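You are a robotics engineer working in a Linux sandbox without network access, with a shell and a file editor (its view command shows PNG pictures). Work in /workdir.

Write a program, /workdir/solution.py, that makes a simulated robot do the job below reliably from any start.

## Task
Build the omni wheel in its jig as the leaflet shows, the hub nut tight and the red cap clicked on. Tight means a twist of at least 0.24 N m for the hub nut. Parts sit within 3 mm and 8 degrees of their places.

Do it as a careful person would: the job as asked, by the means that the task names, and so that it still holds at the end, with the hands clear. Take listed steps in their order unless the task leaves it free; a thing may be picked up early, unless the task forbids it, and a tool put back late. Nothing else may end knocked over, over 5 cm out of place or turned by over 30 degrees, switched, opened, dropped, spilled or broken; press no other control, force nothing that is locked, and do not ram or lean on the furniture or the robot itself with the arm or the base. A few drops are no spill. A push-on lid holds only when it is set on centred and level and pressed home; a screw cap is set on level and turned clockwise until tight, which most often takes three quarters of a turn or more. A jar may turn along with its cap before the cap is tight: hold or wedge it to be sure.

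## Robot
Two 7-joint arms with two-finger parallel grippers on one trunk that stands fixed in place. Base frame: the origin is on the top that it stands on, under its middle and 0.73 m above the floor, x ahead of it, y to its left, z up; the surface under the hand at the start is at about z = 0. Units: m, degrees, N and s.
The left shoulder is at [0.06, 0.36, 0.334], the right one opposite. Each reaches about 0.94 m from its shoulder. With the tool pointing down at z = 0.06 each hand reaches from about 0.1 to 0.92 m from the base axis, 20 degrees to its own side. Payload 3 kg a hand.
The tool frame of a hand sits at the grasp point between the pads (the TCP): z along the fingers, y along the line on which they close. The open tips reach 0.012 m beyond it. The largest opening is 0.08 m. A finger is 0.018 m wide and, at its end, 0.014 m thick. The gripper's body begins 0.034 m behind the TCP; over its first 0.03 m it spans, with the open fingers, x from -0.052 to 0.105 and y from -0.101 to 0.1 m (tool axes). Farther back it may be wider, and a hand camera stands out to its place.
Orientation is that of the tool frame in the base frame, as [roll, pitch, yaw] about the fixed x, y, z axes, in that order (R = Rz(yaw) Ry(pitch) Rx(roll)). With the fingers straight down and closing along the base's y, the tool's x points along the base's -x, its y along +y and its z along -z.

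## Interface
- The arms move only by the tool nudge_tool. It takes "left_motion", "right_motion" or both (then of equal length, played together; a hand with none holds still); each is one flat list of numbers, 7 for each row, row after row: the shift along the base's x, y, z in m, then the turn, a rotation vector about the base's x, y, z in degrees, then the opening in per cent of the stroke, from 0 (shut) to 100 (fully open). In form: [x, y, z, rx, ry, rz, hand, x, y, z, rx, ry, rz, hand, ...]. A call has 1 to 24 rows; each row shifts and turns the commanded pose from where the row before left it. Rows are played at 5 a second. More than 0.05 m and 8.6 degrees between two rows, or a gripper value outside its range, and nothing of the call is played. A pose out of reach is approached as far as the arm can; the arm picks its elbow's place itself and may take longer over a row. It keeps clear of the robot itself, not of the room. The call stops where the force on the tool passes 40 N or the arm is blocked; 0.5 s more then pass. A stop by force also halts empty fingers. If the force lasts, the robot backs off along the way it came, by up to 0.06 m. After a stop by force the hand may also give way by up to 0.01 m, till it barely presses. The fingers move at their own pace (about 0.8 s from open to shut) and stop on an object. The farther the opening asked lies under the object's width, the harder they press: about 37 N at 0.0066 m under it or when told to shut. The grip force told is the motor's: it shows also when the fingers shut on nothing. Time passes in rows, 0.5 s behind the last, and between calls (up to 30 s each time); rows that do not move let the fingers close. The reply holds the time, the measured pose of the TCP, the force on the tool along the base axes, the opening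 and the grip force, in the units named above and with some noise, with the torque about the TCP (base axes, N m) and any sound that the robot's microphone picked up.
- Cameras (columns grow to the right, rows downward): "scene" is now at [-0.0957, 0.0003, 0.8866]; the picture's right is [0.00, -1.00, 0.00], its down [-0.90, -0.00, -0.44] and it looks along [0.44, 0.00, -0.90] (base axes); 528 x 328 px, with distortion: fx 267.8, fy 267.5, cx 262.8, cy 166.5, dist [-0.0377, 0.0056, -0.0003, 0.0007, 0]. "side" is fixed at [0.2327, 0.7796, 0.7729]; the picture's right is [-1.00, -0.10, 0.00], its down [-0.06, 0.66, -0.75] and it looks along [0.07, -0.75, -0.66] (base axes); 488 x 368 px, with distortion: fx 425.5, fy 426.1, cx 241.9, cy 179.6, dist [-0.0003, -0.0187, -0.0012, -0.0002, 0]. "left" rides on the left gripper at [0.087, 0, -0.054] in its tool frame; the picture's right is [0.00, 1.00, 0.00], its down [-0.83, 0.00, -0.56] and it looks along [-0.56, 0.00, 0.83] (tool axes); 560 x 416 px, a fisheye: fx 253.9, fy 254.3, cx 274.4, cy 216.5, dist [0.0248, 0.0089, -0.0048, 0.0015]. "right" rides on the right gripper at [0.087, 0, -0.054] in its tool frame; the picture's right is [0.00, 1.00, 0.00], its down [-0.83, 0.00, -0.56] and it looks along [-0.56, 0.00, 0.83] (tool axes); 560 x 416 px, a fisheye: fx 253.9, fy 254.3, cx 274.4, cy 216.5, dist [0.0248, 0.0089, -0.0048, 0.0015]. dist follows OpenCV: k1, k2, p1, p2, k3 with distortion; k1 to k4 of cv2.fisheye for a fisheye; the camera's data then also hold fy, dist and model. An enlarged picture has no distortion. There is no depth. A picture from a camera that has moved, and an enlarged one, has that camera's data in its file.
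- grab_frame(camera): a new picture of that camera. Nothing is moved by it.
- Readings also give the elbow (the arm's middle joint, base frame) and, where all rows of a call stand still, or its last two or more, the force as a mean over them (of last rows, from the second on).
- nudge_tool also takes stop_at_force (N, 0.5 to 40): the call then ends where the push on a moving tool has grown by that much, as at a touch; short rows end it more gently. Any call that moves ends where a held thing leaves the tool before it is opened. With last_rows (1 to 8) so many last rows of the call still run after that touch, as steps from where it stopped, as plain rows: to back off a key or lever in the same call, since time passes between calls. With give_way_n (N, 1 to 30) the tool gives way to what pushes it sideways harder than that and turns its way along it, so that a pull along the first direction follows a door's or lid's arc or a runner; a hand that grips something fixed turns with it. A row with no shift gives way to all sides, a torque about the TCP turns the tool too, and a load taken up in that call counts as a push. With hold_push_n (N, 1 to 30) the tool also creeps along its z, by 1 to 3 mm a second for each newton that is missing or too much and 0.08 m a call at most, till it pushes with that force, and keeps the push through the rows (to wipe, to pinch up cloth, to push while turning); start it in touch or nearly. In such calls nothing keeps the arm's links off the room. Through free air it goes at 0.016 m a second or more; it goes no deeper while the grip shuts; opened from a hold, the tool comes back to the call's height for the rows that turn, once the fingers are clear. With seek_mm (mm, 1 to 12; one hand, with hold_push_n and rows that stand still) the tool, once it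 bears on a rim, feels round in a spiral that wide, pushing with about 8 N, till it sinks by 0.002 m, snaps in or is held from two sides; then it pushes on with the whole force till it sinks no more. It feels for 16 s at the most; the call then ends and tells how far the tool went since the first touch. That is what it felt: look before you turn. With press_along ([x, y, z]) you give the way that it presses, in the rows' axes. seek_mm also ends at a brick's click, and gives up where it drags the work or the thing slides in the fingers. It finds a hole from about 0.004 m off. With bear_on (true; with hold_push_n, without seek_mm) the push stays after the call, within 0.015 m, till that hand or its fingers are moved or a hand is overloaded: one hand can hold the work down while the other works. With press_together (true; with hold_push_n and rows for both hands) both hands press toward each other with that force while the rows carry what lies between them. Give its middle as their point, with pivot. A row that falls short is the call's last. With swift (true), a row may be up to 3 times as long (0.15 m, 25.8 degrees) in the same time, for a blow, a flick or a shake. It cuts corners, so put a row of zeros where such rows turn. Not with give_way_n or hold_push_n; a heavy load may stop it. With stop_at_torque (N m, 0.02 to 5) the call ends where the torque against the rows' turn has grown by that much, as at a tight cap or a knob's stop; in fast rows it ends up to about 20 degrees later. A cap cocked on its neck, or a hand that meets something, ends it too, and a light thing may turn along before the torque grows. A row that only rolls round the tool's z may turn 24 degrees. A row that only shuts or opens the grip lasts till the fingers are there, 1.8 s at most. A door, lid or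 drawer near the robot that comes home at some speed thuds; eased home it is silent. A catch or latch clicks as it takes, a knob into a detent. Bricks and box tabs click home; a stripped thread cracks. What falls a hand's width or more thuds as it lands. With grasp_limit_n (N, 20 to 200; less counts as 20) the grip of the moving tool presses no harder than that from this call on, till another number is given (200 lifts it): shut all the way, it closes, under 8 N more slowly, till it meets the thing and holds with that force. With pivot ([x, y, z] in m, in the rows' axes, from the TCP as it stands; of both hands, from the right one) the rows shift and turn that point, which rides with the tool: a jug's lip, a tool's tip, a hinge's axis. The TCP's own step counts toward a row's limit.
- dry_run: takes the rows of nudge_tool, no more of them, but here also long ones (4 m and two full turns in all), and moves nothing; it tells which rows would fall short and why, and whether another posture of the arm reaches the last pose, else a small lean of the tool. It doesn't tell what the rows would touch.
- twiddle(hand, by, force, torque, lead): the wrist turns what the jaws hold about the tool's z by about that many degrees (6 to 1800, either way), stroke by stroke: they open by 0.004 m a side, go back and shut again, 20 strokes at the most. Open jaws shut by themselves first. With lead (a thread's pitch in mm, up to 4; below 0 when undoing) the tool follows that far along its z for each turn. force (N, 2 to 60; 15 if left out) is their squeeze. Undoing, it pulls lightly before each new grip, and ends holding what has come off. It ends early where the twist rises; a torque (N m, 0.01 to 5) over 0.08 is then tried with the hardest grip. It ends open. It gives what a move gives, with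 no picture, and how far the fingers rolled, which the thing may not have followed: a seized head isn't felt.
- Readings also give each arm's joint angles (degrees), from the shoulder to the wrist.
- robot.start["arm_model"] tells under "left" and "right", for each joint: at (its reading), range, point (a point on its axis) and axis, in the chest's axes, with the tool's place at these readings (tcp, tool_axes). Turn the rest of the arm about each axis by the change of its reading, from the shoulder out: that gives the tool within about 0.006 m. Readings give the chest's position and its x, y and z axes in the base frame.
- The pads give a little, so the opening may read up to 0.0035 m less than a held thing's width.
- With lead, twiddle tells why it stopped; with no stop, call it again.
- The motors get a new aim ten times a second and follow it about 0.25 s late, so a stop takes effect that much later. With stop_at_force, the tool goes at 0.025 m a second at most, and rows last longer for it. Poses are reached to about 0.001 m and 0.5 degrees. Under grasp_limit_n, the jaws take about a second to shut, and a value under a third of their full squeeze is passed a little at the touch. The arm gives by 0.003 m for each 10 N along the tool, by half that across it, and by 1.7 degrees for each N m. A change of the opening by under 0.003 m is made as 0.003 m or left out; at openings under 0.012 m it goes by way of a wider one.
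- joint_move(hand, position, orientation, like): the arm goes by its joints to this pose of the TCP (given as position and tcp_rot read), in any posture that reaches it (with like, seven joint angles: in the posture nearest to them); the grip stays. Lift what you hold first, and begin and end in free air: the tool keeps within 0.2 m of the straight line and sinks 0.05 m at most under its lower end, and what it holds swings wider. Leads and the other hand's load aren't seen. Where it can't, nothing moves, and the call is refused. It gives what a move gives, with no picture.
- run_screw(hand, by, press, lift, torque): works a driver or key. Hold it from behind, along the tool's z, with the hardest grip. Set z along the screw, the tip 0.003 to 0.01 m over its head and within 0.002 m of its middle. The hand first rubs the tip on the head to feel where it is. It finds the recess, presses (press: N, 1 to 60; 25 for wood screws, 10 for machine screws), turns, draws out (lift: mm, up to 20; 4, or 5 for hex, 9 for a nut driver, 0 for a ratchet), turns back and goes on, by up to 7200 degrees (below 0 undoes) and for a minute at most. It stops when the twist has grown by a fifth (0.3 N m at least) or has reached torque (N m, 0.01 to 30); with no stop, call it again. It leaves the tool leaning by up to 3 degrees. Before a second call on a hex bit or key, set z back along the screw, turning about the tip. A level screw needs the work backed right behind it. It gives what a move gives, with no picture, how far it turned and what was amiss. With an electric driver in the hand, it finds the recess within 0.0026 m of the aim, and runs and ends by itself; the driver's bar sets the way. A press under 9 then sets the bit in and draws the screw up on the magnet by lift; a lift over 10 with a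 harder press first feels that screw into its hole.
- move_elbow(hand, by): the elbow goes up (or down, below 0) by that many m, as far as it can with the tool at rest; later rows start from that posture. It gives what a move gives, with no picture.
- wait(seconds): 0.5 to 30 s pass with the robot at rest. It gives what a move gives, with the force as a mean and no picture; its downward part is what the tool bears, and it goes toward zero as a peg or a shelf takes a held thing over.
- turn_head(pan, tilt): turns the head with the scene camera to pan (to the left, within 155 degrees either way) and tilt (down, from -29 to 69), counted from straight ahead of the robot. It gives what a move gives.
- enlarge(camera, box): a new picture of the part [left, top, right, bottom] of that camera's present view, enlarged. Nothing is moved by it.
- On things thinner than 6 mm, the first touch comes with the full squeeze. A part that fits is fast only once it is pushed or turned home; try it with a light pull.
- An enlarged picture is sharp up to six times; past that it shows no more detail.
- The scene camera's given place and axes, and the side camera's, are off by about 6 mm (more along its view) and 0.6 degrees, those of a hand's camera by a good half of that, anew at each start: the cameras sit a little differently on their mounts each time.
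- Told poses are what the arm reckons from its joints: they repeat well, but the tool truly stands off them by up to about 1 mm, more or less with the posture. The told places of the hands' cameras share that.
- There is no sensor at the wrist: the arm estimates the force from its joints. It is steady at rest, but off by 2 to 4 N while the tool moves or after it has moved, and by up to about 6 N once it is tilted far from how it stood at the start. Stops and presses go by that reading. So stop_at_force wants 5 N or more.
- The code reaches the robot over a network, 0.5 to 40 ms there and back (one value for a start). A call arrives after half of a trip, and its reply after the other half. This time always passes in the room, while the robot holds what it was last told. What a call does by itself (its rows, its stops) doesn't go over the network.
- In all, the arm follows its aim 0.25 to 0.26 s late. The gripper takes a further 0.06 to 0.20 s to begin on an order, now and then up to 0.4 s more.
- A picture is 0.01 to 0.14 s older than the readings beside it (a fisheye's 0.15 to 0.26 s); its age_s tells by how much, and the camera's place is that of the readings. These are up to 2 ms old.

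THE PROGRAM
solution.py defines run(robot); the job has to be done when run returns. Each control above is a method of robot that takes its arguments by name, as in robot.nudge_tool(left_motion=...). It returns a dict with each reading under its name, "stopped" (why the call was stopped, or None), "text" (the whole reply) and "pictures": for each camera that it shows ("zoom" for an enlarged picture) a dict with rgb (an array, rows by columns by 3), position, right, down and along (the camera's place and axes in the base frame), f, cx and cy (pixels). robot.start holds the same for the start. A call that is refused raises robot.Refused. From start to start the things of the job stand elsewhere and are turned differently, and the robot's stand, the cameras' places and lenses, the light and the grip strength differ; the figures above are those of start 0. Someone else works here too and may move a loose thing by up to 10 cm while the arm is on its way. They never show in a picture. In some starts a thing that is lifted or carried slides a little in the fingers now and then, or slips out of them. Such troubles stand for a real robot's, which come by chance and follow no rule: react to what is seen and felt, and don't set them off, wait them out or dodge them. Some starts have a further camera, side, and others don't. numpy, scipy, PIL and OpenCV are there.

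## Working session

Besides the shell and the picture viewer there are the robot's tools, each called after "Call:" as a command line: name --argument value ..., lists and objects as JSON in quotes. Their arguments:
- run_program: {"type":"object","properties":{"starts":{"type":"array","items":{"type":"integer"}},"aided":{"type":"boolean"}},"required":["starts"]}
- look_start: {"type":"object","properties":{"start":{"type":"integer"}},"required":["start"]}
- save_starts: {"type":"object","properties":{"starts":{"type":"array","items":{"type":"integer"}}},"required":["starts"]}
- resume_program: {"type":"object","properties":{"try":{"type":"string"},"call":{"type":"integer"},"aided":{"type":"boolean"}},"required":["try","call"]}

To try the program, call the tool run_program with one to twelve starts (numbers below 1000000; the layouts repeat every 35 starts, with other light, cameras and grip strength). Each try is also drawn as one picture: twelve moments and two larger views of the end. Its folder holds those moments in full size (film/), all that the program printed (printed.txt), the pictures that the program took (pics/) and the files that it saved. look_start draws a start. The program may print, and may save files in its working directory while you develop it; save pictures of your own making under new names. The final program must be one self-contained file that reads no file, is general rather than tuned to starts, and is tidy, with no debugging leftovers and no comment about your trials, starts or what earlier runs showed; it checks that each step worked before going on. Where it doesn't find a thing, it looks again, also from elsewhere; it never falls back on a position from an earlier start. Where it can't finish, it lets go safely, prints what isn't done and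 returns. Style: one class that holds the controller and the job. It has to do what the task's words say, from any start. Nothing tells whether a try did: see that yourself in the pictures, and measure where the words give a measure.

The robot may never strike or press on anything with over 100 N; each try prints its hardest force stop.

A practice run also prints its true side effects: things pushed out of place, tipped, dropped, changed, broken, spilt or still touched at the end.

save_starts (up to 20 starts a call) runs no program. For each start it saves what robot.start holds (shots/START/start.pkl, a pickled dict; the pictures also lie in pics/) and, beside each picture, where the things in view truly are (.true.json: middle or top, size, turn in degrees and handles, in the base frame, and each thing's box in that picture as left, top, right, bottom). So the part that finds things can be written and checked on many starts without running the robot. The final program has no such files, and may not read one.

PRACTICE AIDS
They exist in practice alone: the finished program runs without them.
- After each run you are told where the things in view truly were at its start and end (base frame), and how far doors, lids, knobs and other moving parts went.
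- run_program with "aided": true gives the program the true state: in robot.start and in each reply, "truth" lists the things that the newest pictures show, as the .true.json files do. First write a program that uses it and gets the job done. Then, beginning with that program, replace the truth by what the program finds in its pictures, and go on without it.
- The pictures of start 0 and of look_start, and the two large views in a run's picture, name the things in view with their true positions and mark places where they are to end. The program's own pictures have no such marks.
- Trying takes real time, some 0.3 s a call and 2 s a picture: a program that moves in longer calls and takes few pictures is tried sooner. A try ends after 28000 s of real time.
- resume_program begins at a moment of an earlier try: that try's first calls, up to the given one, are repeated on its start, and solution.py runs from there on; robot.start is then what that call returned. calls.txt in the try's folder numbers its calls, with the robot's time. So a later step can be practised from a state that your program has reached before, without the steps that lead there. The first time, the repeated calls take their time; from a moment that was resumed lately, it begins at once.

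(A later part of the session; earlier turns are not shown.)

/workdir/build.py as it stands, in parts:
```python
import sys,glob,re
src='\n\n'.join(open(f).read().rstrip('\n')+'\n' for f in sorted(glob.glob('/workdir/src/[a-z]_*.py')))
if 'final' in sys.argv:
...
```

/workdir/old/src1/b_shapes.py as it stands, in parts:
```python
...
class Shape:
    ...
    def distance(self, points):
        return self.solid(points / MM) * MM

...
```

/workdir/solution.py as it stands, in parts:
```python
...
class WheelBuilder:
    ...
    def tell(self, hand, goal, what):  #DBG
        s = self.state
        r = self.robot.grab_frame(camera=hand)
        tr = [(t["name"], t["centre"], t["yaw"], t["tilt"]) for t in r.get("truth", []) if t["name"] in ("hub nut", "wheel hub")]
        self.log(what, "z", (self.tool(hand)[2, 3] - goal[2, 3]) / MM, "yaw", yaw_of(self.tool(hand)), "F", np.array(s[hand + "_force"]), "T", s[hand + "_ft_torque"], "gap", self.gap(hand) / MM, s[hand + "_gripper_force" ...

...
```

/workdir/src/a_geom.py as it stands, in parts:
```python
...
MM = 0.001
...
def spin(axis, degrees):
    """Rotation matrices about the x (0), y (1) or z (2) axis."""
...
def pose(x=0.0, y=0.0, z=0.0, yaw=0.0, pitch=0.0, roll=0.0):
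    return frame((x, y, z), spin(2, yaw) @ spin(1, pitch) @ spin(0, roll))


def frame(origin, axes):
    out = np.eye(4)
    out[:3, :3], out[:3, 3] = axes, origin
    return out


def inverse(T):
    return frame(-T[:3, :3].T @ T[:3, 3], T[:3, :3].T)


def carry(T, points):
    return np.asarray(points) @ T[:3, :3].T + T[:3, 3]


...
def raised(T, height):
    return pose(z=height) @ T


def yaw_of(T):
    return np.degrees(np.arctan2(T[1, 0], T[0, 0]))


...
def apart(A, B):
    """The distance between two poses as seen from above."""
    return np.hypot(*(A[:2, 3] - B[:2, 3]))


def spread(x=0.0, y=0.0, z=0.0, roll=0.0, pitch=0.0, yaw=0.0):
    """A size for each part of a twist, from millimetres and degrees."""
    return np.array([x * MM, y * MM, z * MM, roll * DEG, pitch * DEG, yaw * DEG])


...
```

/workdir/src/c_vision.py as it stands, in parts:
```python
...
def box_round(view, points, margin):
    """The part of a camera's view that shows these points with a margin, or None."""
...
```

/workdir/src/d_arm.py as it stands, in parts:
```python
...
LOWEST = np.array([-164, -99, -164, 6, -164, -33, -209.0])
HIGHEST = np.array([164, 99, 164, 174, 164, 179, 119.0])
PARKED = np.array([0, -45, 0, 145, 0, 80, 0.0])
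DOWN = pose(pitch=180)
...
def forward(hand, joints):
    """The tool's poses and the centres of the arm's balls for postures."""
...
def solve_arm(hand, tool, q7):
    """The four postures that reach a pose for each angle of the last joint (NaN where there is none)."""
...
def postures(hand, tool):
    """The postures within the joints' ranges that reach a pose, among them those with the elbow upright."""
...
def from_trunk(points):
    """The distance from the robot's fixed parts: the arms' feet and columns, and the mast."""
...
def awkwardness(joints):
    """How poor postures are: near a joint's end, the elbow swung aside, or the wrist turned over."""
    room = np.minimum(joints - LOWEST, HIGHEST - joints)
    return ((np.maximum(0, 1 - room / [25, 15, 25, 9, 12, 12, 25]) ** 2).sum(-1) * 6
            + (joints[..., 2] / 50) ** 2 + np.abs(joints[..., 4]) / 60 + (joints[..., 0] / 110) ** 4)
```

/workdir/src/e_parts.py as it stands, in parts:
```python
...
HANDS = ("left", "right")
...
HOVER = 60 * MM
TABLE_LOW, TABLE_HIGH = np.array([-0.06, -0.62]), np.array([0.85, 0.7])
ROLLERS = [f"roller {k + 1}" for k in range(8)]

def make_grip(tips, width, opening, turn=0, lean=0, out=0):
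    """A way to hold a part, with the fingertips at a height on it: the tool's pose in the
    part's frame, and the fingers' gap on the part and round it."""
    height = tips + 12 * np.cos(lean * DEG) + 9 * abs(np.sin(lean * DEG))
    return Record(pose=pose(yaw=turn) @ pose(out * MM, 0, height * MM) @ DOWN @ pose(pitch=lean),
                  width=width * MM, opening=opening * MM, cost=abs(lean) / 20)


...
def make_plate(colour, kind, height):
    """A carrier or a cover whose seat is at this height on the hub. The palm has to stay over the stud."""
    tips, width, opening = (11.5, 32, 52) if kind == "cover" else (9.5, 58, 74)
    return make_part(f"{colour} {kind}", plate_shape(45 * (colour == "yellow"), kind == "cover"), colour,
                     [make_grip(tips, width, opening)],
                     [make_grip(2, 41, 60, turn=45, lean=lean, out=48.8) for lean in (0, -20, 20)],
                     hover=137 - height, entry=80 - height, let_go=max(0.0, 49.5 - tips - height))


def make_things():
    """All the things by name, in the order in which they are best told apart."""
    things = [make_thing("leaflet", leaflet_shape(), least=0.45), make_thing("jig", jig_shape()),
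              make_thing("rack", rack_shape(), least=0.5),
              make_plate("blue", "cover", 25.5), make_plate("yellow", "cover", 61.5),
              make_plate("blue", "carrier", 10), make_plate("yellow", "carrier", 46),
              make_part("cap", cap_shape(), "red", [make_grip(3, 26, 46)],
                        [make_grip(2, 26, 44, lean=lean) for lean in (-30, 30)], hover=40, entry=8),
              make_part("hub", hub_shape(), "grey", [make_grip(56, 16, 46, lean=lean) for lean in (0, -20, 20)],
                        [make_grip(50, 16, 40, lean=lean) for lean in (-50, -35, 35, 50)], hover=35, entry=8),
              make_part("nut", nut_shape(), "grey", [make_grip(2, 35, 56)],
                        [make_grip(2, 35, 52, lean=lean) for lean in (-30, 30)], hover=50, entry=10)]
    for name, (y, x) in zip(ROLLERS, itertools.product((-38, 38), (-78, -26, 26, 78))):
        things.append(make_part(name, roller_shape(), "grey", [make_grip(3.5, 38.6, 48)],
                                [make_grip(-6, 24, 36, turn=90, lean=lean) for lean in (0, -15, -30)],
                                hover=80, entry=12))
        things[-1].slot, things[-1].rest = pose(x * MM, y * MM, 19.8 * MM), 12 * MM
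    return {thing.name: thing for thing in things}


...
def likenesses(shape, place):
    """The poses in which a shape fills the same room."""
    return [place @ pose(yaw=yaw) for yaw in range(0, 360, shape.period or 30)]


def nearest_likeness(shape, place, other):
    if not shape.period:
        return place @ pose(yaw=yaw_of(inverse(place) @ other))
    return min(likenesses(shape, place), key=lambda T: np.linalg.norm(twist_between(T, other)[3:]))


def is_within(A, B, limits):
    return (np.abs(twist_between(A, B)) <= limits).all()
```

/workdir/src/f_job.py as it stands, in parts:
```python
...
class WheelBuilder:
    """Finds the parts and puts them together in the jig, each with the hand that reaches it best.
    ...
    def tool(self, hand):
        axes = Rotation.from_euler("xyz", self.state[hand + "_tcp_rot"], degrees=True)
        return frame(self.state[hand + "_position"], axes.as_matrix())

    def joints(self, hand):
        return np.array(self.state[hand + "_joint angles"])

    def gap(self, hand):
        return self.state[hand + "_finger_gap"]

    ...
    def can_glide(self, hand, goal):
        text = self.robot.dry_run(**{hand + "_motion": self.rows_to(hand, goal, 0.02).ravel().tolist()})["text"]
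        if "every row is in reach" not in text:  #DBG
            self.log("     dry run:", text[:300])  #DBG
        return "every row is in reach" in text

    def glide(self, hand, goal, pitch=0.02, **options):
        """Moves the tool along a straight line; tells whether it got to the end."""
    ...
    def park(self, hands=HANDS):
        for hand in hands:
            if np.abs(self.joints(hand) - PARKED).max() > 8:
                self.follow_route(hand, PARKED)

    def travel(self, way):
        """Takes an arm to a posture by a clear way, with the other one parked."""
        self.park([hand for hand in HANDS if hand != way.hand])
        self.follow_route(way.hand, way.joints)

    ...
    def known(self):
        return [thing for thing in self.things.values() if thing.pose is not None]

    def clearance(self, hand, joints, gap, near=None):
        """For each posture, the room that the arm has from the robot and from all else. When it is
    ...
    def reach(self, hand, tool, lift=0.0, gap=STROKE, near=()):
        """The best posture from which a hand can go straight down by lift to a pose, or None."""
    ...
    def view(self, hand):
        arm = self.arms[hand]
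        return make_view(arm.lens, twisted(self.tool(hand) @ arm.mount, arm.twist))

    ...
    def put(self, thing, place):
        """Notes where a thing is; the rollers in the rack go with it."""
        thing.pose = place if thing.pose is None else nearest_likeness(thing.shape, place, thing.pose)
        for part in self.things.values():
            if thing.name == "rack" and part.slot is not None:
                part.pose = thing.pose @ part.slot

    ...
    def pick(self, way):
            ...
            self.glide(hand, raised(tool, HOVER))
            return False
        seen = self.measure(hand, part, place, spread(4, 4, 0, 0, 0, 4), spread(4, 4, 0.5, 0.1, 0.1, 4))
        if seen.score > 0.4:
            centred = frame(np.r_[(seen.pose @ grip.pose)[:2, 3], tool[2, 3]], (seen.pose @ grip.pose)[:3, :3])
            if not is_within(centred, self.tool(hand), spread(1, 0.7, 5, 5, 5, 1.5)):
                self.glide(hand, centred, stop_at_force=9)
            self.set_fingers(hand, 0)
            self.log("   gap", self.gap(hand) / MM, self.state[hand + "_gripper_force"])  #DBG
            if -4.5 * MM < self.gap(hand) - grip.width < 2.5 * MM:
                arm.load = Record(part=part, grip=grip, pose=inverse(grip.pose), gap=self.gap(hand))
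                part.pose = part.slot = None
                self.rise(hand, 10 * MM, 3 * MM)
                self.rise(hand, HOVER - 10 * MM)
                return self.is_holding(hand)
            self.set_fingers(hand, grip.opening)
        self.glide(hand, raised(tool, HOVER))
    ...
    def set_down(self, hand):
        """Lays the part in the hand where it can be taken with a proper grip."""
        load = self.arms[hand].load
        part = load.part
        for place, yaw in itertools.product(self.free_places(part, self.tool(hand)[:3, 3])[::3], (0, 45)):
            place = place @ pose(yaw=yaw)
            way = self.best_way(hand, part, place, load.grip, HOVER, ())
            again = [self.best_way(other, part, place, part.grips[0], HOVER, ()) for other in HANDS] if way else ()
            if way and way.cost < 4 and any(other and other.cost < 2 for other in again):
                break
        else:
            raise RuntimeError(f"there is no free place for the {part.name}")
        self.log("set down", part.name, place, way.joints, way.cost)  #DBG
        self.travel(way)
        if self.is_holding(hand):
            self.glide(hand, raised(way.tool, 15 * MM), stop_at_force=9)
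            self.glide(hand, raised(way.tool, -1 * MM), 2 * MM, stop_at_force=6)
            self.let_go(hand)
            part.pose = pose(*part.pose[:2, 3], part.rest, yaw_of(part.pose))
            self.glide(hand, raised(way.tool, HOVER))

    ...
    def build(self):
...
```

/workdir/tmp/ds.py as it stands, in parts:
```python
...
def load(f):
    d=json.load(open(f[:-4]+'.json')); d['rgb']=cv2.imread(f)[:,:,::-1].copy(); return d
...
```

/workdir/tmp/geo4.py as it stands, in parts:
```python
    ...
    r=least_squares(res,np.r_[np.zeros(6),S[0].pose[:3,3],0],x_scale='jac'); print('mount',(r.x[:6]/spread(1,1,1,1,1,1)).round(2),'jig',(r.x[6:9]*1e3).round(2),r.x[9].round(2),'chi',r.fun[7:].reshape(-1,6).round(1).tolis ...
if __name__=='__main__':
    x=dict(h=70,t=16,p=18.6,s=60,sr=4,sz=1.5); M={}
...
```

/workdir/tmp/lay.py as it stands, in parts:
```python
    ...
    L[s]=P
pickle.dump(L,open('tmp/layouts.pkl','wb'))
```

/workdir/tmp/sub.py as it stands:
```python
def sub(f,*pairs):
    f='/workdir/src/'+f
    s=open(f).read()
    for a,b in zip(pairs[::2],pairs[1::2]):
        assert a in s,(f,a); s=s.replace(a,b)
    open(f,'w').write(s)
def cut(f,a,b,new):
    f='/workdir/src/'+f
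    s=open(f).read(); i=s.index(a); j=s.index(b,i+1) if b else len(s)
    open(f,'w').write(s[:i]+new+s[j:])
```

```bash
cd /workdir && python3 - <<'E'
exec(open('tmp/sub.py').read())
sub('d_arm.py','PARKED = np.array([0, -45, 0, 145, 0, 80, 0.0])','PARKED = np.array([0, -45, 0, 125, 0, 100, 0.0])')
E
cat > tmp/fake.py <<'E'
"""kinematic fake: python3 tmp/fake.py layouts... [move=N]"""
import sys,pickle,time,glob,os,copy
os.chdir('/workdir')
for f in sorted(glob.glob('/workdir/src/[a-z]_*.py')): exec(open(f).read())
LAY=pickle.load(open('tmp/layouts.pkl','rb'))
LAY[22].setdefault('nut',pose(.13,-.49))
os.makedirs('/tmp/fk',exist_ok=True); os.chdir('/tmp/fk')
class Fake:
    class Refused(Exception): pass
    def __init__(s,lay):
        s.start=pickle.load(open(f'/workdir/shots/{lay}/start.pkl','rb')); s.q={h:np.array(s.start[h+'_joint angles']) for h in HANDS}; s.g={h:.08 for h in HANDS}; s.t=0
        s.T=make_things(); s.P=dict(LAY[lay]); s.held={h:None for h in HANDS}; s.notes=[]
        for n in ROLLERS: s.P[n]=s.P['rack']@s.T[n].slot
        s.start={**s.start,**s.reply()}
    def reply(s,**k):
        d=dict(time=s.t,stopped=None,text='every row is in reach')
        for h in HANDS:
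            T=forward(h,s.q[h])[0]
            if s.held[h]: s.P[s.held[h][0]]=T@s.held[h][1]
            d.update({h+'_position':T[:3,3],h+'_tcp_rot':Rotation.from_matrix(T[:3,:3]).as_euler('xyz',degrees=True),h+'_joint angles':s.q[h],h+'_finger_gap':s.g[h],h+'_gripper_force':0.,h+'_force':[0,0,0.],h+'_ft_torque':[0,0,0.]})
        d.update(k); return d
    def wait(s,seconds): s.t+=seconds; return s.reply()
    def turn_head(s,**k): return s.reply()
    def dry_run(s,**k): return s.reply()
    def joint_move(s,hand,position,orientation,like): s.t+=1+np.abs(s.q[hand]-like).max()/60; s.q[hand]=np.array(like); return s.reply()
    def nudge_tool(s,left_motion=None,right_motion=None,**k):
        h='left' if left_motion else 'right'; R=np.reshape(left_motion or right_motion,(-1,7)); T=forward(h,s.q[h])[0]
        for r in R:
            T=frame(T[:3,3]+r[:3],Rotation.from_rotvec(r[3:6],degrees=True).as_matrix()@T[:3,:3]); s.t+=.2
            if np.abs(r[:6]).max()>1e-6:
                C=np.concatenate([postures(h,T),solve_arm(h,T,s.q[h][6]+np.linspace(-3,3,13)).reshape(-1,7)]); C=C[((C>LOWEST)&(C<HIGHEST)).all(1)]
                c=np.abs(C-s.q[h]).max(1) if len(C) else np.array([999])
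                if c.min()>25: s.notes.append('jump%d@%s'%(c.min(),T[:3,3].round(2)))
                if len(C): s.q[h]=C[c.argmin()]
        s.t+=.5; o=R[-1,6]*.0008
        if s.held[h] and o>s.g[h]:
            n=s.held[h][0]; s.held[h]=None; s.P[n]=raised(s.P[n],-s.fall(n))
        if not s.held[h]:
            s.g[h]=o
            if o==0:
                for n,t in s.T.items():
                    for g in getattr(t,'grips',[])+getattr(t,'movers',[]):
                        if any(is_within(L@g.pose,T,spread(3,3,3,4,4,16 if not t.shape.period else 4)) for L in likenesses(t.shape,s.P[n])):
                            s.held[h]=(n,inverse(T)@s.P[n]); s.g[h]=g.width-.001
        return s.reply()
    def fall(s,n): return s.T[n].let_go if s.P[n][2,3]>.02 else 0
class B(WheelBuilder):
    def dump(s,k): pass
    def log(s,*w):
        if w[0] in('pick','set down','FAILED','fit'): s.ev.append(w)
        if VERB: WheelBuilder.log(s,*w)
    def measure(s,hand,thing,prior,span,sigma):
        box=box_round(s.view(hand),carry(prior,thing.shape.points),4*MM+span[:3].max())
        if box is None: raise RuntimeError('not facing '+thing.name)
        p=nearest_likeness(thing.shape,s.robot.P[thing.name],prior); ok=apart(p,prior)<span[:3].max()*1.5+.002
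        return Record(pose=p if ok else prior,score=.8 if ok else .1,cover=1,picture=Record(tool=s.tool(hand)))
    def survey(s,wanted):
        s.park()
        for n in wanted: s.put(s.things[n],s.robot.P[n])
        return []
    def calibrate(s,hand):
        jig=s.things['jig']
        ways = [s.reach(hand, jig.pose @ pose(z=0.14, yaw=yaw) @ DOWN) for yaw in range(0, 360, 45)]
        ways = sorted((way for way in ways if way and way.cost < 6), key=lambda way: way.joints[6])
        if len(ways)<3: s.robot.notes.append(f'cal{len(ways)}{hand}')
        for k in sorted({round(share * (len(ways) - 1)) for share in np.linspace(0, 1, 4) if ways}): s.travel(ways[k])
        return jig.pose
    def screw_on(s,hand,goal): s.glide(hand,goal); return True
    def press_on(s,hand,goal): s.glide(hand,goal); return True
    def set_down(s,hand): return WheelBuilder.set_down(s,hand)
def shove(F,rng):
    n=rng.choice([n for n in F.P if n not in ROLLERS+['jig','leaflet','rack']])
    for k in range(200):
        a=rng.uniform(0,360); p=pose(*(rng.uniform(.05,.1)*spin(2,a)[:2,0]))@F.P[n]; pts=carry(p,F.T[n].shape.points)
        if from_trunk(pts).min()>-.01 and p[0,3]>0 and all(F.T[m].shape.distance(carry(inverse(q),pts)).min()>.008 for m,q in F.P.items() if m!=n):
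            F.P[n]=p; return f'{n}->{p[:2,3].round(2)}'
VERB='v' in sys.argv
if __name__=='__main__':
  for a in sys.argv[1:]:
    if not a.isdigit(): continue
    t0=time.process_time(); F=Fake(int(a)%35); mv=''
    if int(a)>=35: rng=np.random.default_rng(int(a)); mv=[shove(F,rng) for k in range(3)]
    b=B(F); b.ev=[]
    import io,contextlib
    with contextlib.redirect_stdout(io.StringIO()) as o: b.build()
    print(a,'%.0fs cpu%.0f'%(F.t,time.process_time()-t0),o.getvalue()[:75].strip(),mv,[(e[0][0],e[1],e[2][0] if e[0]!='set down' else '',round(float(e[-1]),1)) for e in b.ev if e[0]=='set down' or e[0]!='FAILED' and e[-1]>3.5],F.notes,flush=True)
E
(python3 tmp/fake.py $(seq 0 2 34) > tmp/f0.txt 2>&1 &); python3 tmp/fake.py $(seq 1 2 34) > tmp/f1.txt 2>&1; sleep 20; sort -n tmp/f0.txt tmp/f1.txt
```

```text
0 370s cpu6 The wheel is built.  [('p', 'roller 4', 'l', 5.4), ('s', 'roller 4', '', 0.4)] []
1 380s cpu7 The wheel is built.  [('p', 'yellow carrier', 'r', 6.8), ('s', 'yellow carrier', '', 0.5), ('p', 'nut', 'l', 8.2), ('s', 'nut', '', 1.2)] []
2 346s cpu5 The wheel is built.  [('p', 'yellow carrier', 'l', 4.5)] []
3 421s cpu8 The wheel is built.  [('p', 'hub', 'r', 3.6), ('p', 'yellow carrier', 'r', 6.2), ('s', 'yellow carrier', '', 0.4), ('p', 'roller 3', 'l', 6.6), ('s', 'roller 3', '', 0.8), ('p', 'roller 4', 'l', 6.5), ('s', 'roller 4', '', 0.8), ('p', 'nut', 'l', 7.7), ('s', 'nut', '', 2.6)] []
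4 445s cpu7 The wheel is built.  [('p', 'hub', 'l', 8.1), ('s', 'hub', '', 1.0), ('p', 'blue carrier', 'l', 4.7), ('p', 'roller 2', 'l', 3.7), ('p', 'yellow carrier', 'r', 6.7), ('f', 'yellow carrier', 'r', 6.1), ('p', 'roller 7', 'r', 5.0), ('p', 'roller 3', 'l', 5.1), ('p', 'roller 8', 'r', 6.9), ('s', 'roller 8', '', 1.1), ('p', 'roller 4', 'r', 12.5), ('s', 'roller 4', '', 1.5), ('p', 'cap', 'r', 5.3), ('f', 'cap', 'r', 4.9)] []
5 360s cpu7 The wheel is built.  [('p', 'roller 1', 'l', 5.6), ('s', 'roller 1', '', 3.7)] []
6 310s cpu5 Stopped: no hand reaches the part. Not done: nut, cap.  [('p', 'hub', 'l', 3.9)] []
7 349s cpu6 The wheel is built.  [('p', 'roller 8', 'r', 5.2)] []
8 367s cpu6 The wheel is built.  [('p', 'yellow carrier', 'r', 3.8), ('p', 'roller 4', 'l', 7.5), ('s', 'roller 4', '', 0.9), ('p', 'cap', 'r', 3.9)] []
9 370s cpu7 The wheel is built.  [('p', 'roller 6', 'r', 4.4), ('p', 'yellow carrier', 'l', 6.9), ('p', 'roller 1', 'l', 5.4), ('s', 'roller 1', '', 1.2), ('p', 'roller 4', 'r', 9.6)] ['jump53@[ 0.13 -0.2   0.05]', 'jump113@[ 0.13 -0.2   0.04]', 'jump59@[ 0.13 -0.2   0.06]', 'jump48@[ 0.13 -0.2   0.1 ]']
10 359s cpu7 The wheel is built.  [('p', 'roller 1', 'l', 4.8), ('f', 'roller 1', 'l', 4.1), ('p', 'roller 4', 'l', 9.3), ('s', 'roller 4', '', 0.9)] []
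11 411s cpu11 The wheel is built.  [('p', 'yellow carrier', 'l', 14.1), ('s', 'yellow carrier', '', 1.3), ('p', 'roller 5', 'r', 5.2), ('s', 'roller 5', '', 0.4), ('p', 'nut', 'l', 4.0), ('p', 'cap', 'r', 8.0), ('s', 'cap', '', 1.1)] []
12 460s cpu16 The wheel is built.  [('p', 'blue carrier', 'l', 13.7), ('s', 'blue carrier', '', 0.7), ('p', 'yellow carrier', 'l', 5.5), ('s', 'yellow carrier', '', 0.1), ('p', 'yellow carrier', 'l', 5.1), ('s', 'yellow carrier', '', 3.6), ('p', 'roller 3', 'r', 6.0), ('s', 'roller 3', '', 0.4), ('p', 'roller 2', 'r', 5.9), ('s', 'roller 2', '', 0.4), ('p', 'yellow cover', 'l', 5.4), ('s', 'yellow cover', '', 3.6)] ['cal0left']
13 309s cpu6 Stopped: no hand reaches the part. Not done: nut, cap.  [] []
14 353s cpu6 The wheel is built.  [('p', 'yellow carrier', 'l', 3.6)] []
15 331s cpu7 The wheel is built.  [] []
16 386s cpu7 The wheel is built.  [('p', 'roller 4', 'l', 3.6), ('p', 'roller 8', 'r', 5.4), ('p', 'roller 3', 'l', 6.7), ('s', 'roller 3', '', 0.5)] []
17 354s cpu8 The wheel is built.  [('p', 'hub', 'l', 8.4), ('s', 'hub', '', 1.2)] []
18 348s cpu7 The wheel is built.  [('p', 'yellow carrier', 'r', 5.5)] []
19 369s cpu6 The wheel is built.  [('p', 'roller 1', 'l', 3.7), ('p', 'roller 3', 'l', 3.8), ('p', 'roller 4', 'l', 7.7), ('s', 'roller 4', '', 1.1), ('p', 'cap', 'r', 4.3)] []
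20 369s cpu8 The wheel is built.  [('p', 'yellow carrier', 'r', 7.3), ('s', 'yellow carrier', '', 0.5), ('p', 'cap', 'r', 7.9), ('s', 'cap', '', 1.1)] []
21 372s cpu7 The wheel is built.  [('p', 'roller 1', 'l', 4.6), ('f', 'roller 1', 'l', 4.1), ('p', 'yellow carrier', 'r', 6.9), ('s', 'yellow carrier', '', 0.7), ('p', 'roller 4', 'l', 6.9), ('s', 'roller 4', '', 0.9)] []
22 413s cpu9 The wheel is built.  [('p', 'roller 4', 'r', 4.9), ('p', 'nut', 'r', 15.5), ('s', 'nut', '', 1.4), ('p', 'cap', 'l', 7.6), ('s', 'cap', '', 1.8)] []
23 337s cpu6 The wheel is built.  [('p', 'yellow carrier', 'l', 4.5)] []
24 402s cpu8 The wheel is built.  [('p', 'roller 6', 'l', 4.7), ('f', 'roller 6', 'l', 4.2), ('p', 'yellow carrier', 'r', 7.2), ('s', 'yellow carrier', '', 0.5), ('p', 'roller 2', 'l', 5.8), ('s', 'roller 2', '', 0.4), ('p', 'roller 3', 'l', 7.1), ('s', 'roller 3', '', 0.4), ('p', 'roller 4', 'l', 7.4), ('s', 'roller 4', '', 0.5)] []
25 361s cpu7 The wheel is built.  [('p', 'hub', 'l', 4.3), ('p', 'yellow carrier', 'r', 5.9)] []
26 343s cpu7 The wheel is built.  [('p', 'yellow cover', 'l', 3.8)] []
27 368s cpu6 The wheel is built.  [('p', 'roller 4', 'r', 4.8)] []
28 356s cpu7 The wheel is built.  [('p', 'yellow carrier', 'r', 11.8), ('s', 'yellow carrier', '', 0.5)] []
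29 414s cpu7 The wheel is built.  [('p', 'roller 1', 'r', 4.9), ('p', 'yellow carrier', 'r', 7.0), ('s', 'yellow carrier', '', 0.4), ('p', 'roller 4', 'l', 6.4), ('s', 'roller 4', '', 0.7)] []
30 382s cpu7 The wheel is built.  [('p', 'blue carrier', 'r', 3.6), ('p', 'roller 1', 'r', 4.5), ('p', 'yellow carrier', 'l', 5.1), ('p', 'roller 4', 'l', 6.1), ('s', 'roller 4', '', 3.6)] []
31 365s cpu6 The wheel is built.  [('p', 'yellow carrier', 'l', 6.9), ('s', 'yellow carrier', '', 0.6)] []
32 383s cpu8 The wheel is built.  [('p', 'yellow carrier', 'l', 6.4), ('s', 'yellow carrier', '', 0.7), ('p', 'yellow cover', 'l', 4.7), ('f', 'yellow cover', 'l', 4.7), ('p', 'cap', 'r', 3.6)] []
33 342s cpu7 The wheel is built.  [('p', 'blue carrier', 'r', 3.7), ('p', 'roller 2', 'l', 4.6), ('f', 'roller 2', 'l', 4.0)] []
34 281s cpu4 Stopped: no hand reaches the part. Not done: roller 4 of the yellow carrier  [('p', 'roller 1', 'l', 4.5), ('f', 'roller 1', 'l', 4.0), ('p', 'roller 8', 'l', 7.0), ('s', 'roller 8', '', 0.5)] []
```

```bash
cd /workdir && python3 - <<'E'
exec(open('tmp/sub.py').read())
sub('e_parts.py',
'for lean in (0, -20, 20)],\n                     hover=137','for lean in LEANS],\n                     hover=137',
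'[make_grip(2, 26, 44, lean=lean) for lean in (-30, 30)]','[make_grip(2, 26, 44, lean=lean) for lean in LEANS]',
'[make_grip(2, 35, 52, lean=lean) for lean in (-30, 30)]','[make_grip(2, 35, 52, lean=lean) for lean in LEANS]',
'[make_grip(50, 16, 40, lean=lean) for lean in (-50, -35, 35, 50)]','[make_grip(50, 16, 40, lean=lean) for lean in (-35, 35, 50, 65)]',
'[make_grip(3.5, 38.6, 48)],','[make_grip(3.5, 38.6, 48, lean=lean) for lean in LEANS],',
'for lean in (0, -15, -30)]','for lean in LEANS]',
'shape.period or 30','shape.period or 15',
'ROLLERS = [','LEANS = (0, -20, 20, 32, 45)\nROLLERS = [')
E
cat > tmp/all.sh <<'E'
cd /workdir; a=$1; b=$2
(python3 tmp/fake.py $(seq $a 2 $b) > tmp/f0.txt 2>&1 &  python3 tmp/fake.py $(seq $((a+1)) 2 $b) > tmp/f1.txt 2>&1; wait)
sort -n tmp/f0.txt tmp/f1.txt | sed "s/The wheel is built./OK/; s/[',]//g; s/carrier/ca/g; s/cover/co/g; s/yellow /y/g; s/blue /b/g; s/roller /r/g; s/\[\]//g"
E
bash tmp/all.sh 0 34
```

```text
0 356s cpu16 OK  [(p r4 l 5.3)] 
1 370s cpu21 OK  [(p yca r 6.8) (s yca  0.5) (p nut l 6.8) (s nut  0.6)] 
2 346s cpu15 OK  [(p yca l 4.5)] 
3 387s cpu20 OK  [(p hub r 3.6) (p yca r 6.2) (s yca  0.4) (p r3 l 4.4) (p r4 l 6.7) (s r4  0.9) (p nut l 6.8) (s nut  0.4)] 
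4 388s cpu15 OK  [(p hub l 8.1) (s hub  1.0) (p bca l 4.7) (p yca r 6.7) (f yca r 6.1) (p r4 l 4.1) (p r8 r 3.8) (p r3 l 5.1) (p cap r 5.3) (f cap r 4.9)] 
5 333s cpu18 OK  [(p r1 l 5.2)] 
6 310s cpu15 Stopped: no hand reaches the part. Not done: nut cap.  [(p hub l 3.9)] 
7 347s cpu14 OK   
8 349s cpu14 OK  [(p yca r 3.8) (p r4 l 5.0) (p cap r 3.8)] 
9 344s cpu15 OK  [(p yca l 6.9) (p r1 l 4.3)] 
10 345s cpu14 OK  [(p r4 l 6.4)] 
11 380s cpu20 OK  [(p yca l 7.8) (s yca  0.5) (p nut l 4.0) (p cap r 7.0) (s cap  0.4)] 
12 424s cpu22 OK  [(p bca l 8.5) (s bca  2.5) (p yca l 5.5) (s yca  0.1) (p yca l 5.1) (s yca  3.6) (p r3 l 5.9) (p yco l 5.3) (s yco  3.6)] [cal0left]
13 355s cpu14 OK   
14 353s cpu10 OK  [(p yca l 3.6)] 
15 331s cpu14 OK   
16 348s cpu13 OK  [(p r3 l 6.0)] 
17 354s cpu18 OK  [(p hub l 8.4) (s hub  1.2)] 
18 348s cpu17 OK  [(p yca r 5.5)] 
19 372s cpu15 OK  [(p r4 l 7.1) (s r4  1.3) (p cap r 5.0)] 
20 363s cpu19 OK  [(p yca r 7.3) (s yca  0.5) (p cap r 6.8) (s cap  0.5)] 
21 376s cpu16 OK  [(p yca r 6.9) (s yca  0.7) (p r4 l 6.9) (s r4  1.4)] 
22 402s cpu21 OK  [(p nut r 8.8) (s nut  0.6) (p cap l 6.8) (s cap  0.8)] 
23 337s cpu13 OK  [(p yca l 4.5)] 
24 383s cpu15 OK  [(p r6 l 4.2) (p yca r 7.2) (s yca  0.5) (p r3 l 7.0) (s r3  0.4) (p r4 l 7.0) (s r4  0.5)] 
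25 362s cpu15 OK  [(p hub l 4.3) (p yca r 5.9)] 
26 343s cpu14 OK  [(p yco l 3.8)] 
27 365s cpu13 OK   
28 367s cpu16 OK  [(p yca l 7.7) (s yca  0.6)] 
29 386s cpu15 OK  [(p yca r 7.0) (s yca  0.4) (p r4 l 6.1)] 
30 362s cpu15 OK  [(p bca r 3.6) (p yca l 5.1) (p r4 l 5.1)] 
31 365s cpu12 OK  [(p yca l 6.9) (s yca  0.6)] 
32 383s cpu17 OK  [(p yca l 6.4) (s yca  0.7) (p yco l 4.7) (f yco l 4.7) (p cap r 3.6)] 
33 338s cpu13 OK  [(p bca r 3.7)] 
34 267s cpu10 Stopped: no hand reaches the part. Not done: r4 of the yca   
```

```bash
cd /workdir && cat > tmp/why.py <<'E'
import sys
A=sys.argv[1:]; sys.argv=['x']
exec(open('/workdir/tmp/fake.py').read().split("if __name__")[0])
a=int(A[0]); F=Fake(a%35)
if a>=35: rng=np.random.default_rng(a); print([shove(F,rng) for k in range(3)])
b=B(F); b.ev=[]; b.build()
part=b.things[A[1]]; print(part.pose[:3,3],yaw_of(part.pose),{t.name:t.pose[:2,3].round(2) for t in b.known() if apart(t.pose,part.pose)<.25 and t.name not in ROLLERS})
near=[part.name]+['rack']*(part.slot is not None); R=[]
for h in HANDS:
  for gi,g in enumerate(part.grips+part.movers):
    for L in likenesses(part.shape,part.pose):
      o=[]
      for lift in (0,HOVER):
        C=postures(h,raised(L@g.pose,lift))
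        if not len(C): break
        cl=b.clearance(h,C,g.opening,near); aw=awkwardness(C); bad=np.maximum(0,-cl[:,0]/MM-4)+np.maximum(0,-cl[:,1]/MM)+np.maximum(0,aw-9)*2+.01*aw; k=bad.argmin(); o.append((bad[k],C[k].round(),(cl[k]/MM).round(),aw[k].round(1)))
      if len(o)==2: R.append((o[0][0]+o[1][0],h,gi,round(g.cost*20),round(yaw_of(L)),o))
for r in sorted(R,key=lambda r:r[0])[:8]: print(round(r[0],1),*r[1:5],*[x for o in r[5] for x in o[1:]])
E
python3 tmp/why.py 6 nut; python3 tmp/why.py 34 "roller 4"
```

```text
Stopped: no hand reaches the part. Not done: nut, cap.
[ 1.86000000e-01 -3.49000000e-01 -4.63604373e-26] -88.0 {'rack': array([ 0.33, -0.29]), 'nut': array([ 0.19, -0.35])}
8.8 left 2 20 -178 [  61.   61.   20.   75.    2.   51. -107.] [-8. -0.] 0.3 [ 50.  59.  35.  78. -13.  55. -98.] [-8. 59.] 0.8
8.8 right 2 20 -178 [  21.   30.  -28.  159. -141.  -18.  -47.] [-8. -0.] 2.7 [  41.   20.  -44.  161. -154.  -27.  -32.] [-8. 59.] 5.1
10.4 right 5 45 -28 [ 43.  23. -39. 168.  47.  49. -20.] [-14.   6.] 2.2 [101.  79. -77. 167.  72. 112. -41.] [-2. 55.] 4.7
10.5 left 5 45 32 [40. 67. 42. 89. 14. 31. 79.] [-14.   4.] 0.9 [49. 53. 30. 91. 36. 38. 70.] [-2. 56.] 1.0
10.5 right 5 45 32 [-32.  22.  36. 168. -42.  48.  19.] [-14.   8.] 2.0 [-93.  78.  77. 167. -70. 109.  43.] [-2. 56.] 4.3
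11.3 left 5 45 2 [53. 72. 29. 62. 16. 68. 61.] [-15.   4.] 0.6 [55. 63. 25. 66. 21. 70. 61.] [ 5. 54.] 0.7
11.4 right 5 45 2 [  0.  16.   3. 170.   0.  39.   1.] [-15.   4.] 1.7 [-109.   80.   74.  166.  -66.  103.   55.] [ 5. 54.] 4.4
11.8 left 5 45 47 [36. 68. 46. 97. 10. 14. 91.] [-11.   1.] 1.0 [ 34.  60.  48. 101.  12.  16.  94.] [-9. 47.] 1.1
Stopped: no hand reaches the part. Not done: roller 4 of the yellow carrier, yellow cover, nut, cap.
[ 0.15004379 -0.2738266   0.0198    ] -113.0 {'rack': array([ 0.22, -0.22]), 'cap': array([ 0.36, -0.31])}
12.3 left 1 20 -113 [ 61.  41.  19. 116.  -1.   8. -38.] [-16.  24.] 0.3 [ 59.  33.  22. 119.   1.  13. -38.] [-2. 82.] 0.3
12.4 right 1 20 -113 [ 41.  25.  21. 161. 148. -19.  28.] [-16.  24.] 2.7 [ 11.  14.  49. 163. 155. -30.  19.] [-2. 82.] 7.4
13.0 left 4 45 67 [  44.   54.   25.  116.  -51.  -21. -185.] [-17.  15.] 1.2 [  36.   48.   35.  121.  -52.  -15. -185.] [-3. 74.] 1.4
13.0 right 4 45 67 [-45.  59.  68. 166. -69.  87.  40.] [-17.  15.] 3.1 [-59.  82.  80. 168. -67. 114.  46.] [-3. 74.] 4.3
29.8 left 3 32 67 [  43.   50.   30.  116.  -49.   -3. -185.] [-34.  30.] 1.2 [  34.   45.   41.  120.  -49.    3. -185.] [-3. 89.] 1.5
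51.4 left 9 45 -113 [58. 62. 21. 73. 15. 78. 43.] [-30.   8.] 0.5 [60. 54. 18. 76. 19. 82. 43.] [-30.  65.] 0.5
56.5 left 2 20 67 [  43.   49.   34.  113.  -46.   14. -185.] [-46.  38.] 1.3 [  37.   43.   42.  116.  -42.   19. -188.] [-18. 101.] 1.6
56.6 right 2 20 67 [  41.   25.   21.  161.  148.  -19. -152.] [-46.  38.] 2.7 [  11.   14.   49.  163.  155.  -30. -161.] [-18. 101.] 7.4
```

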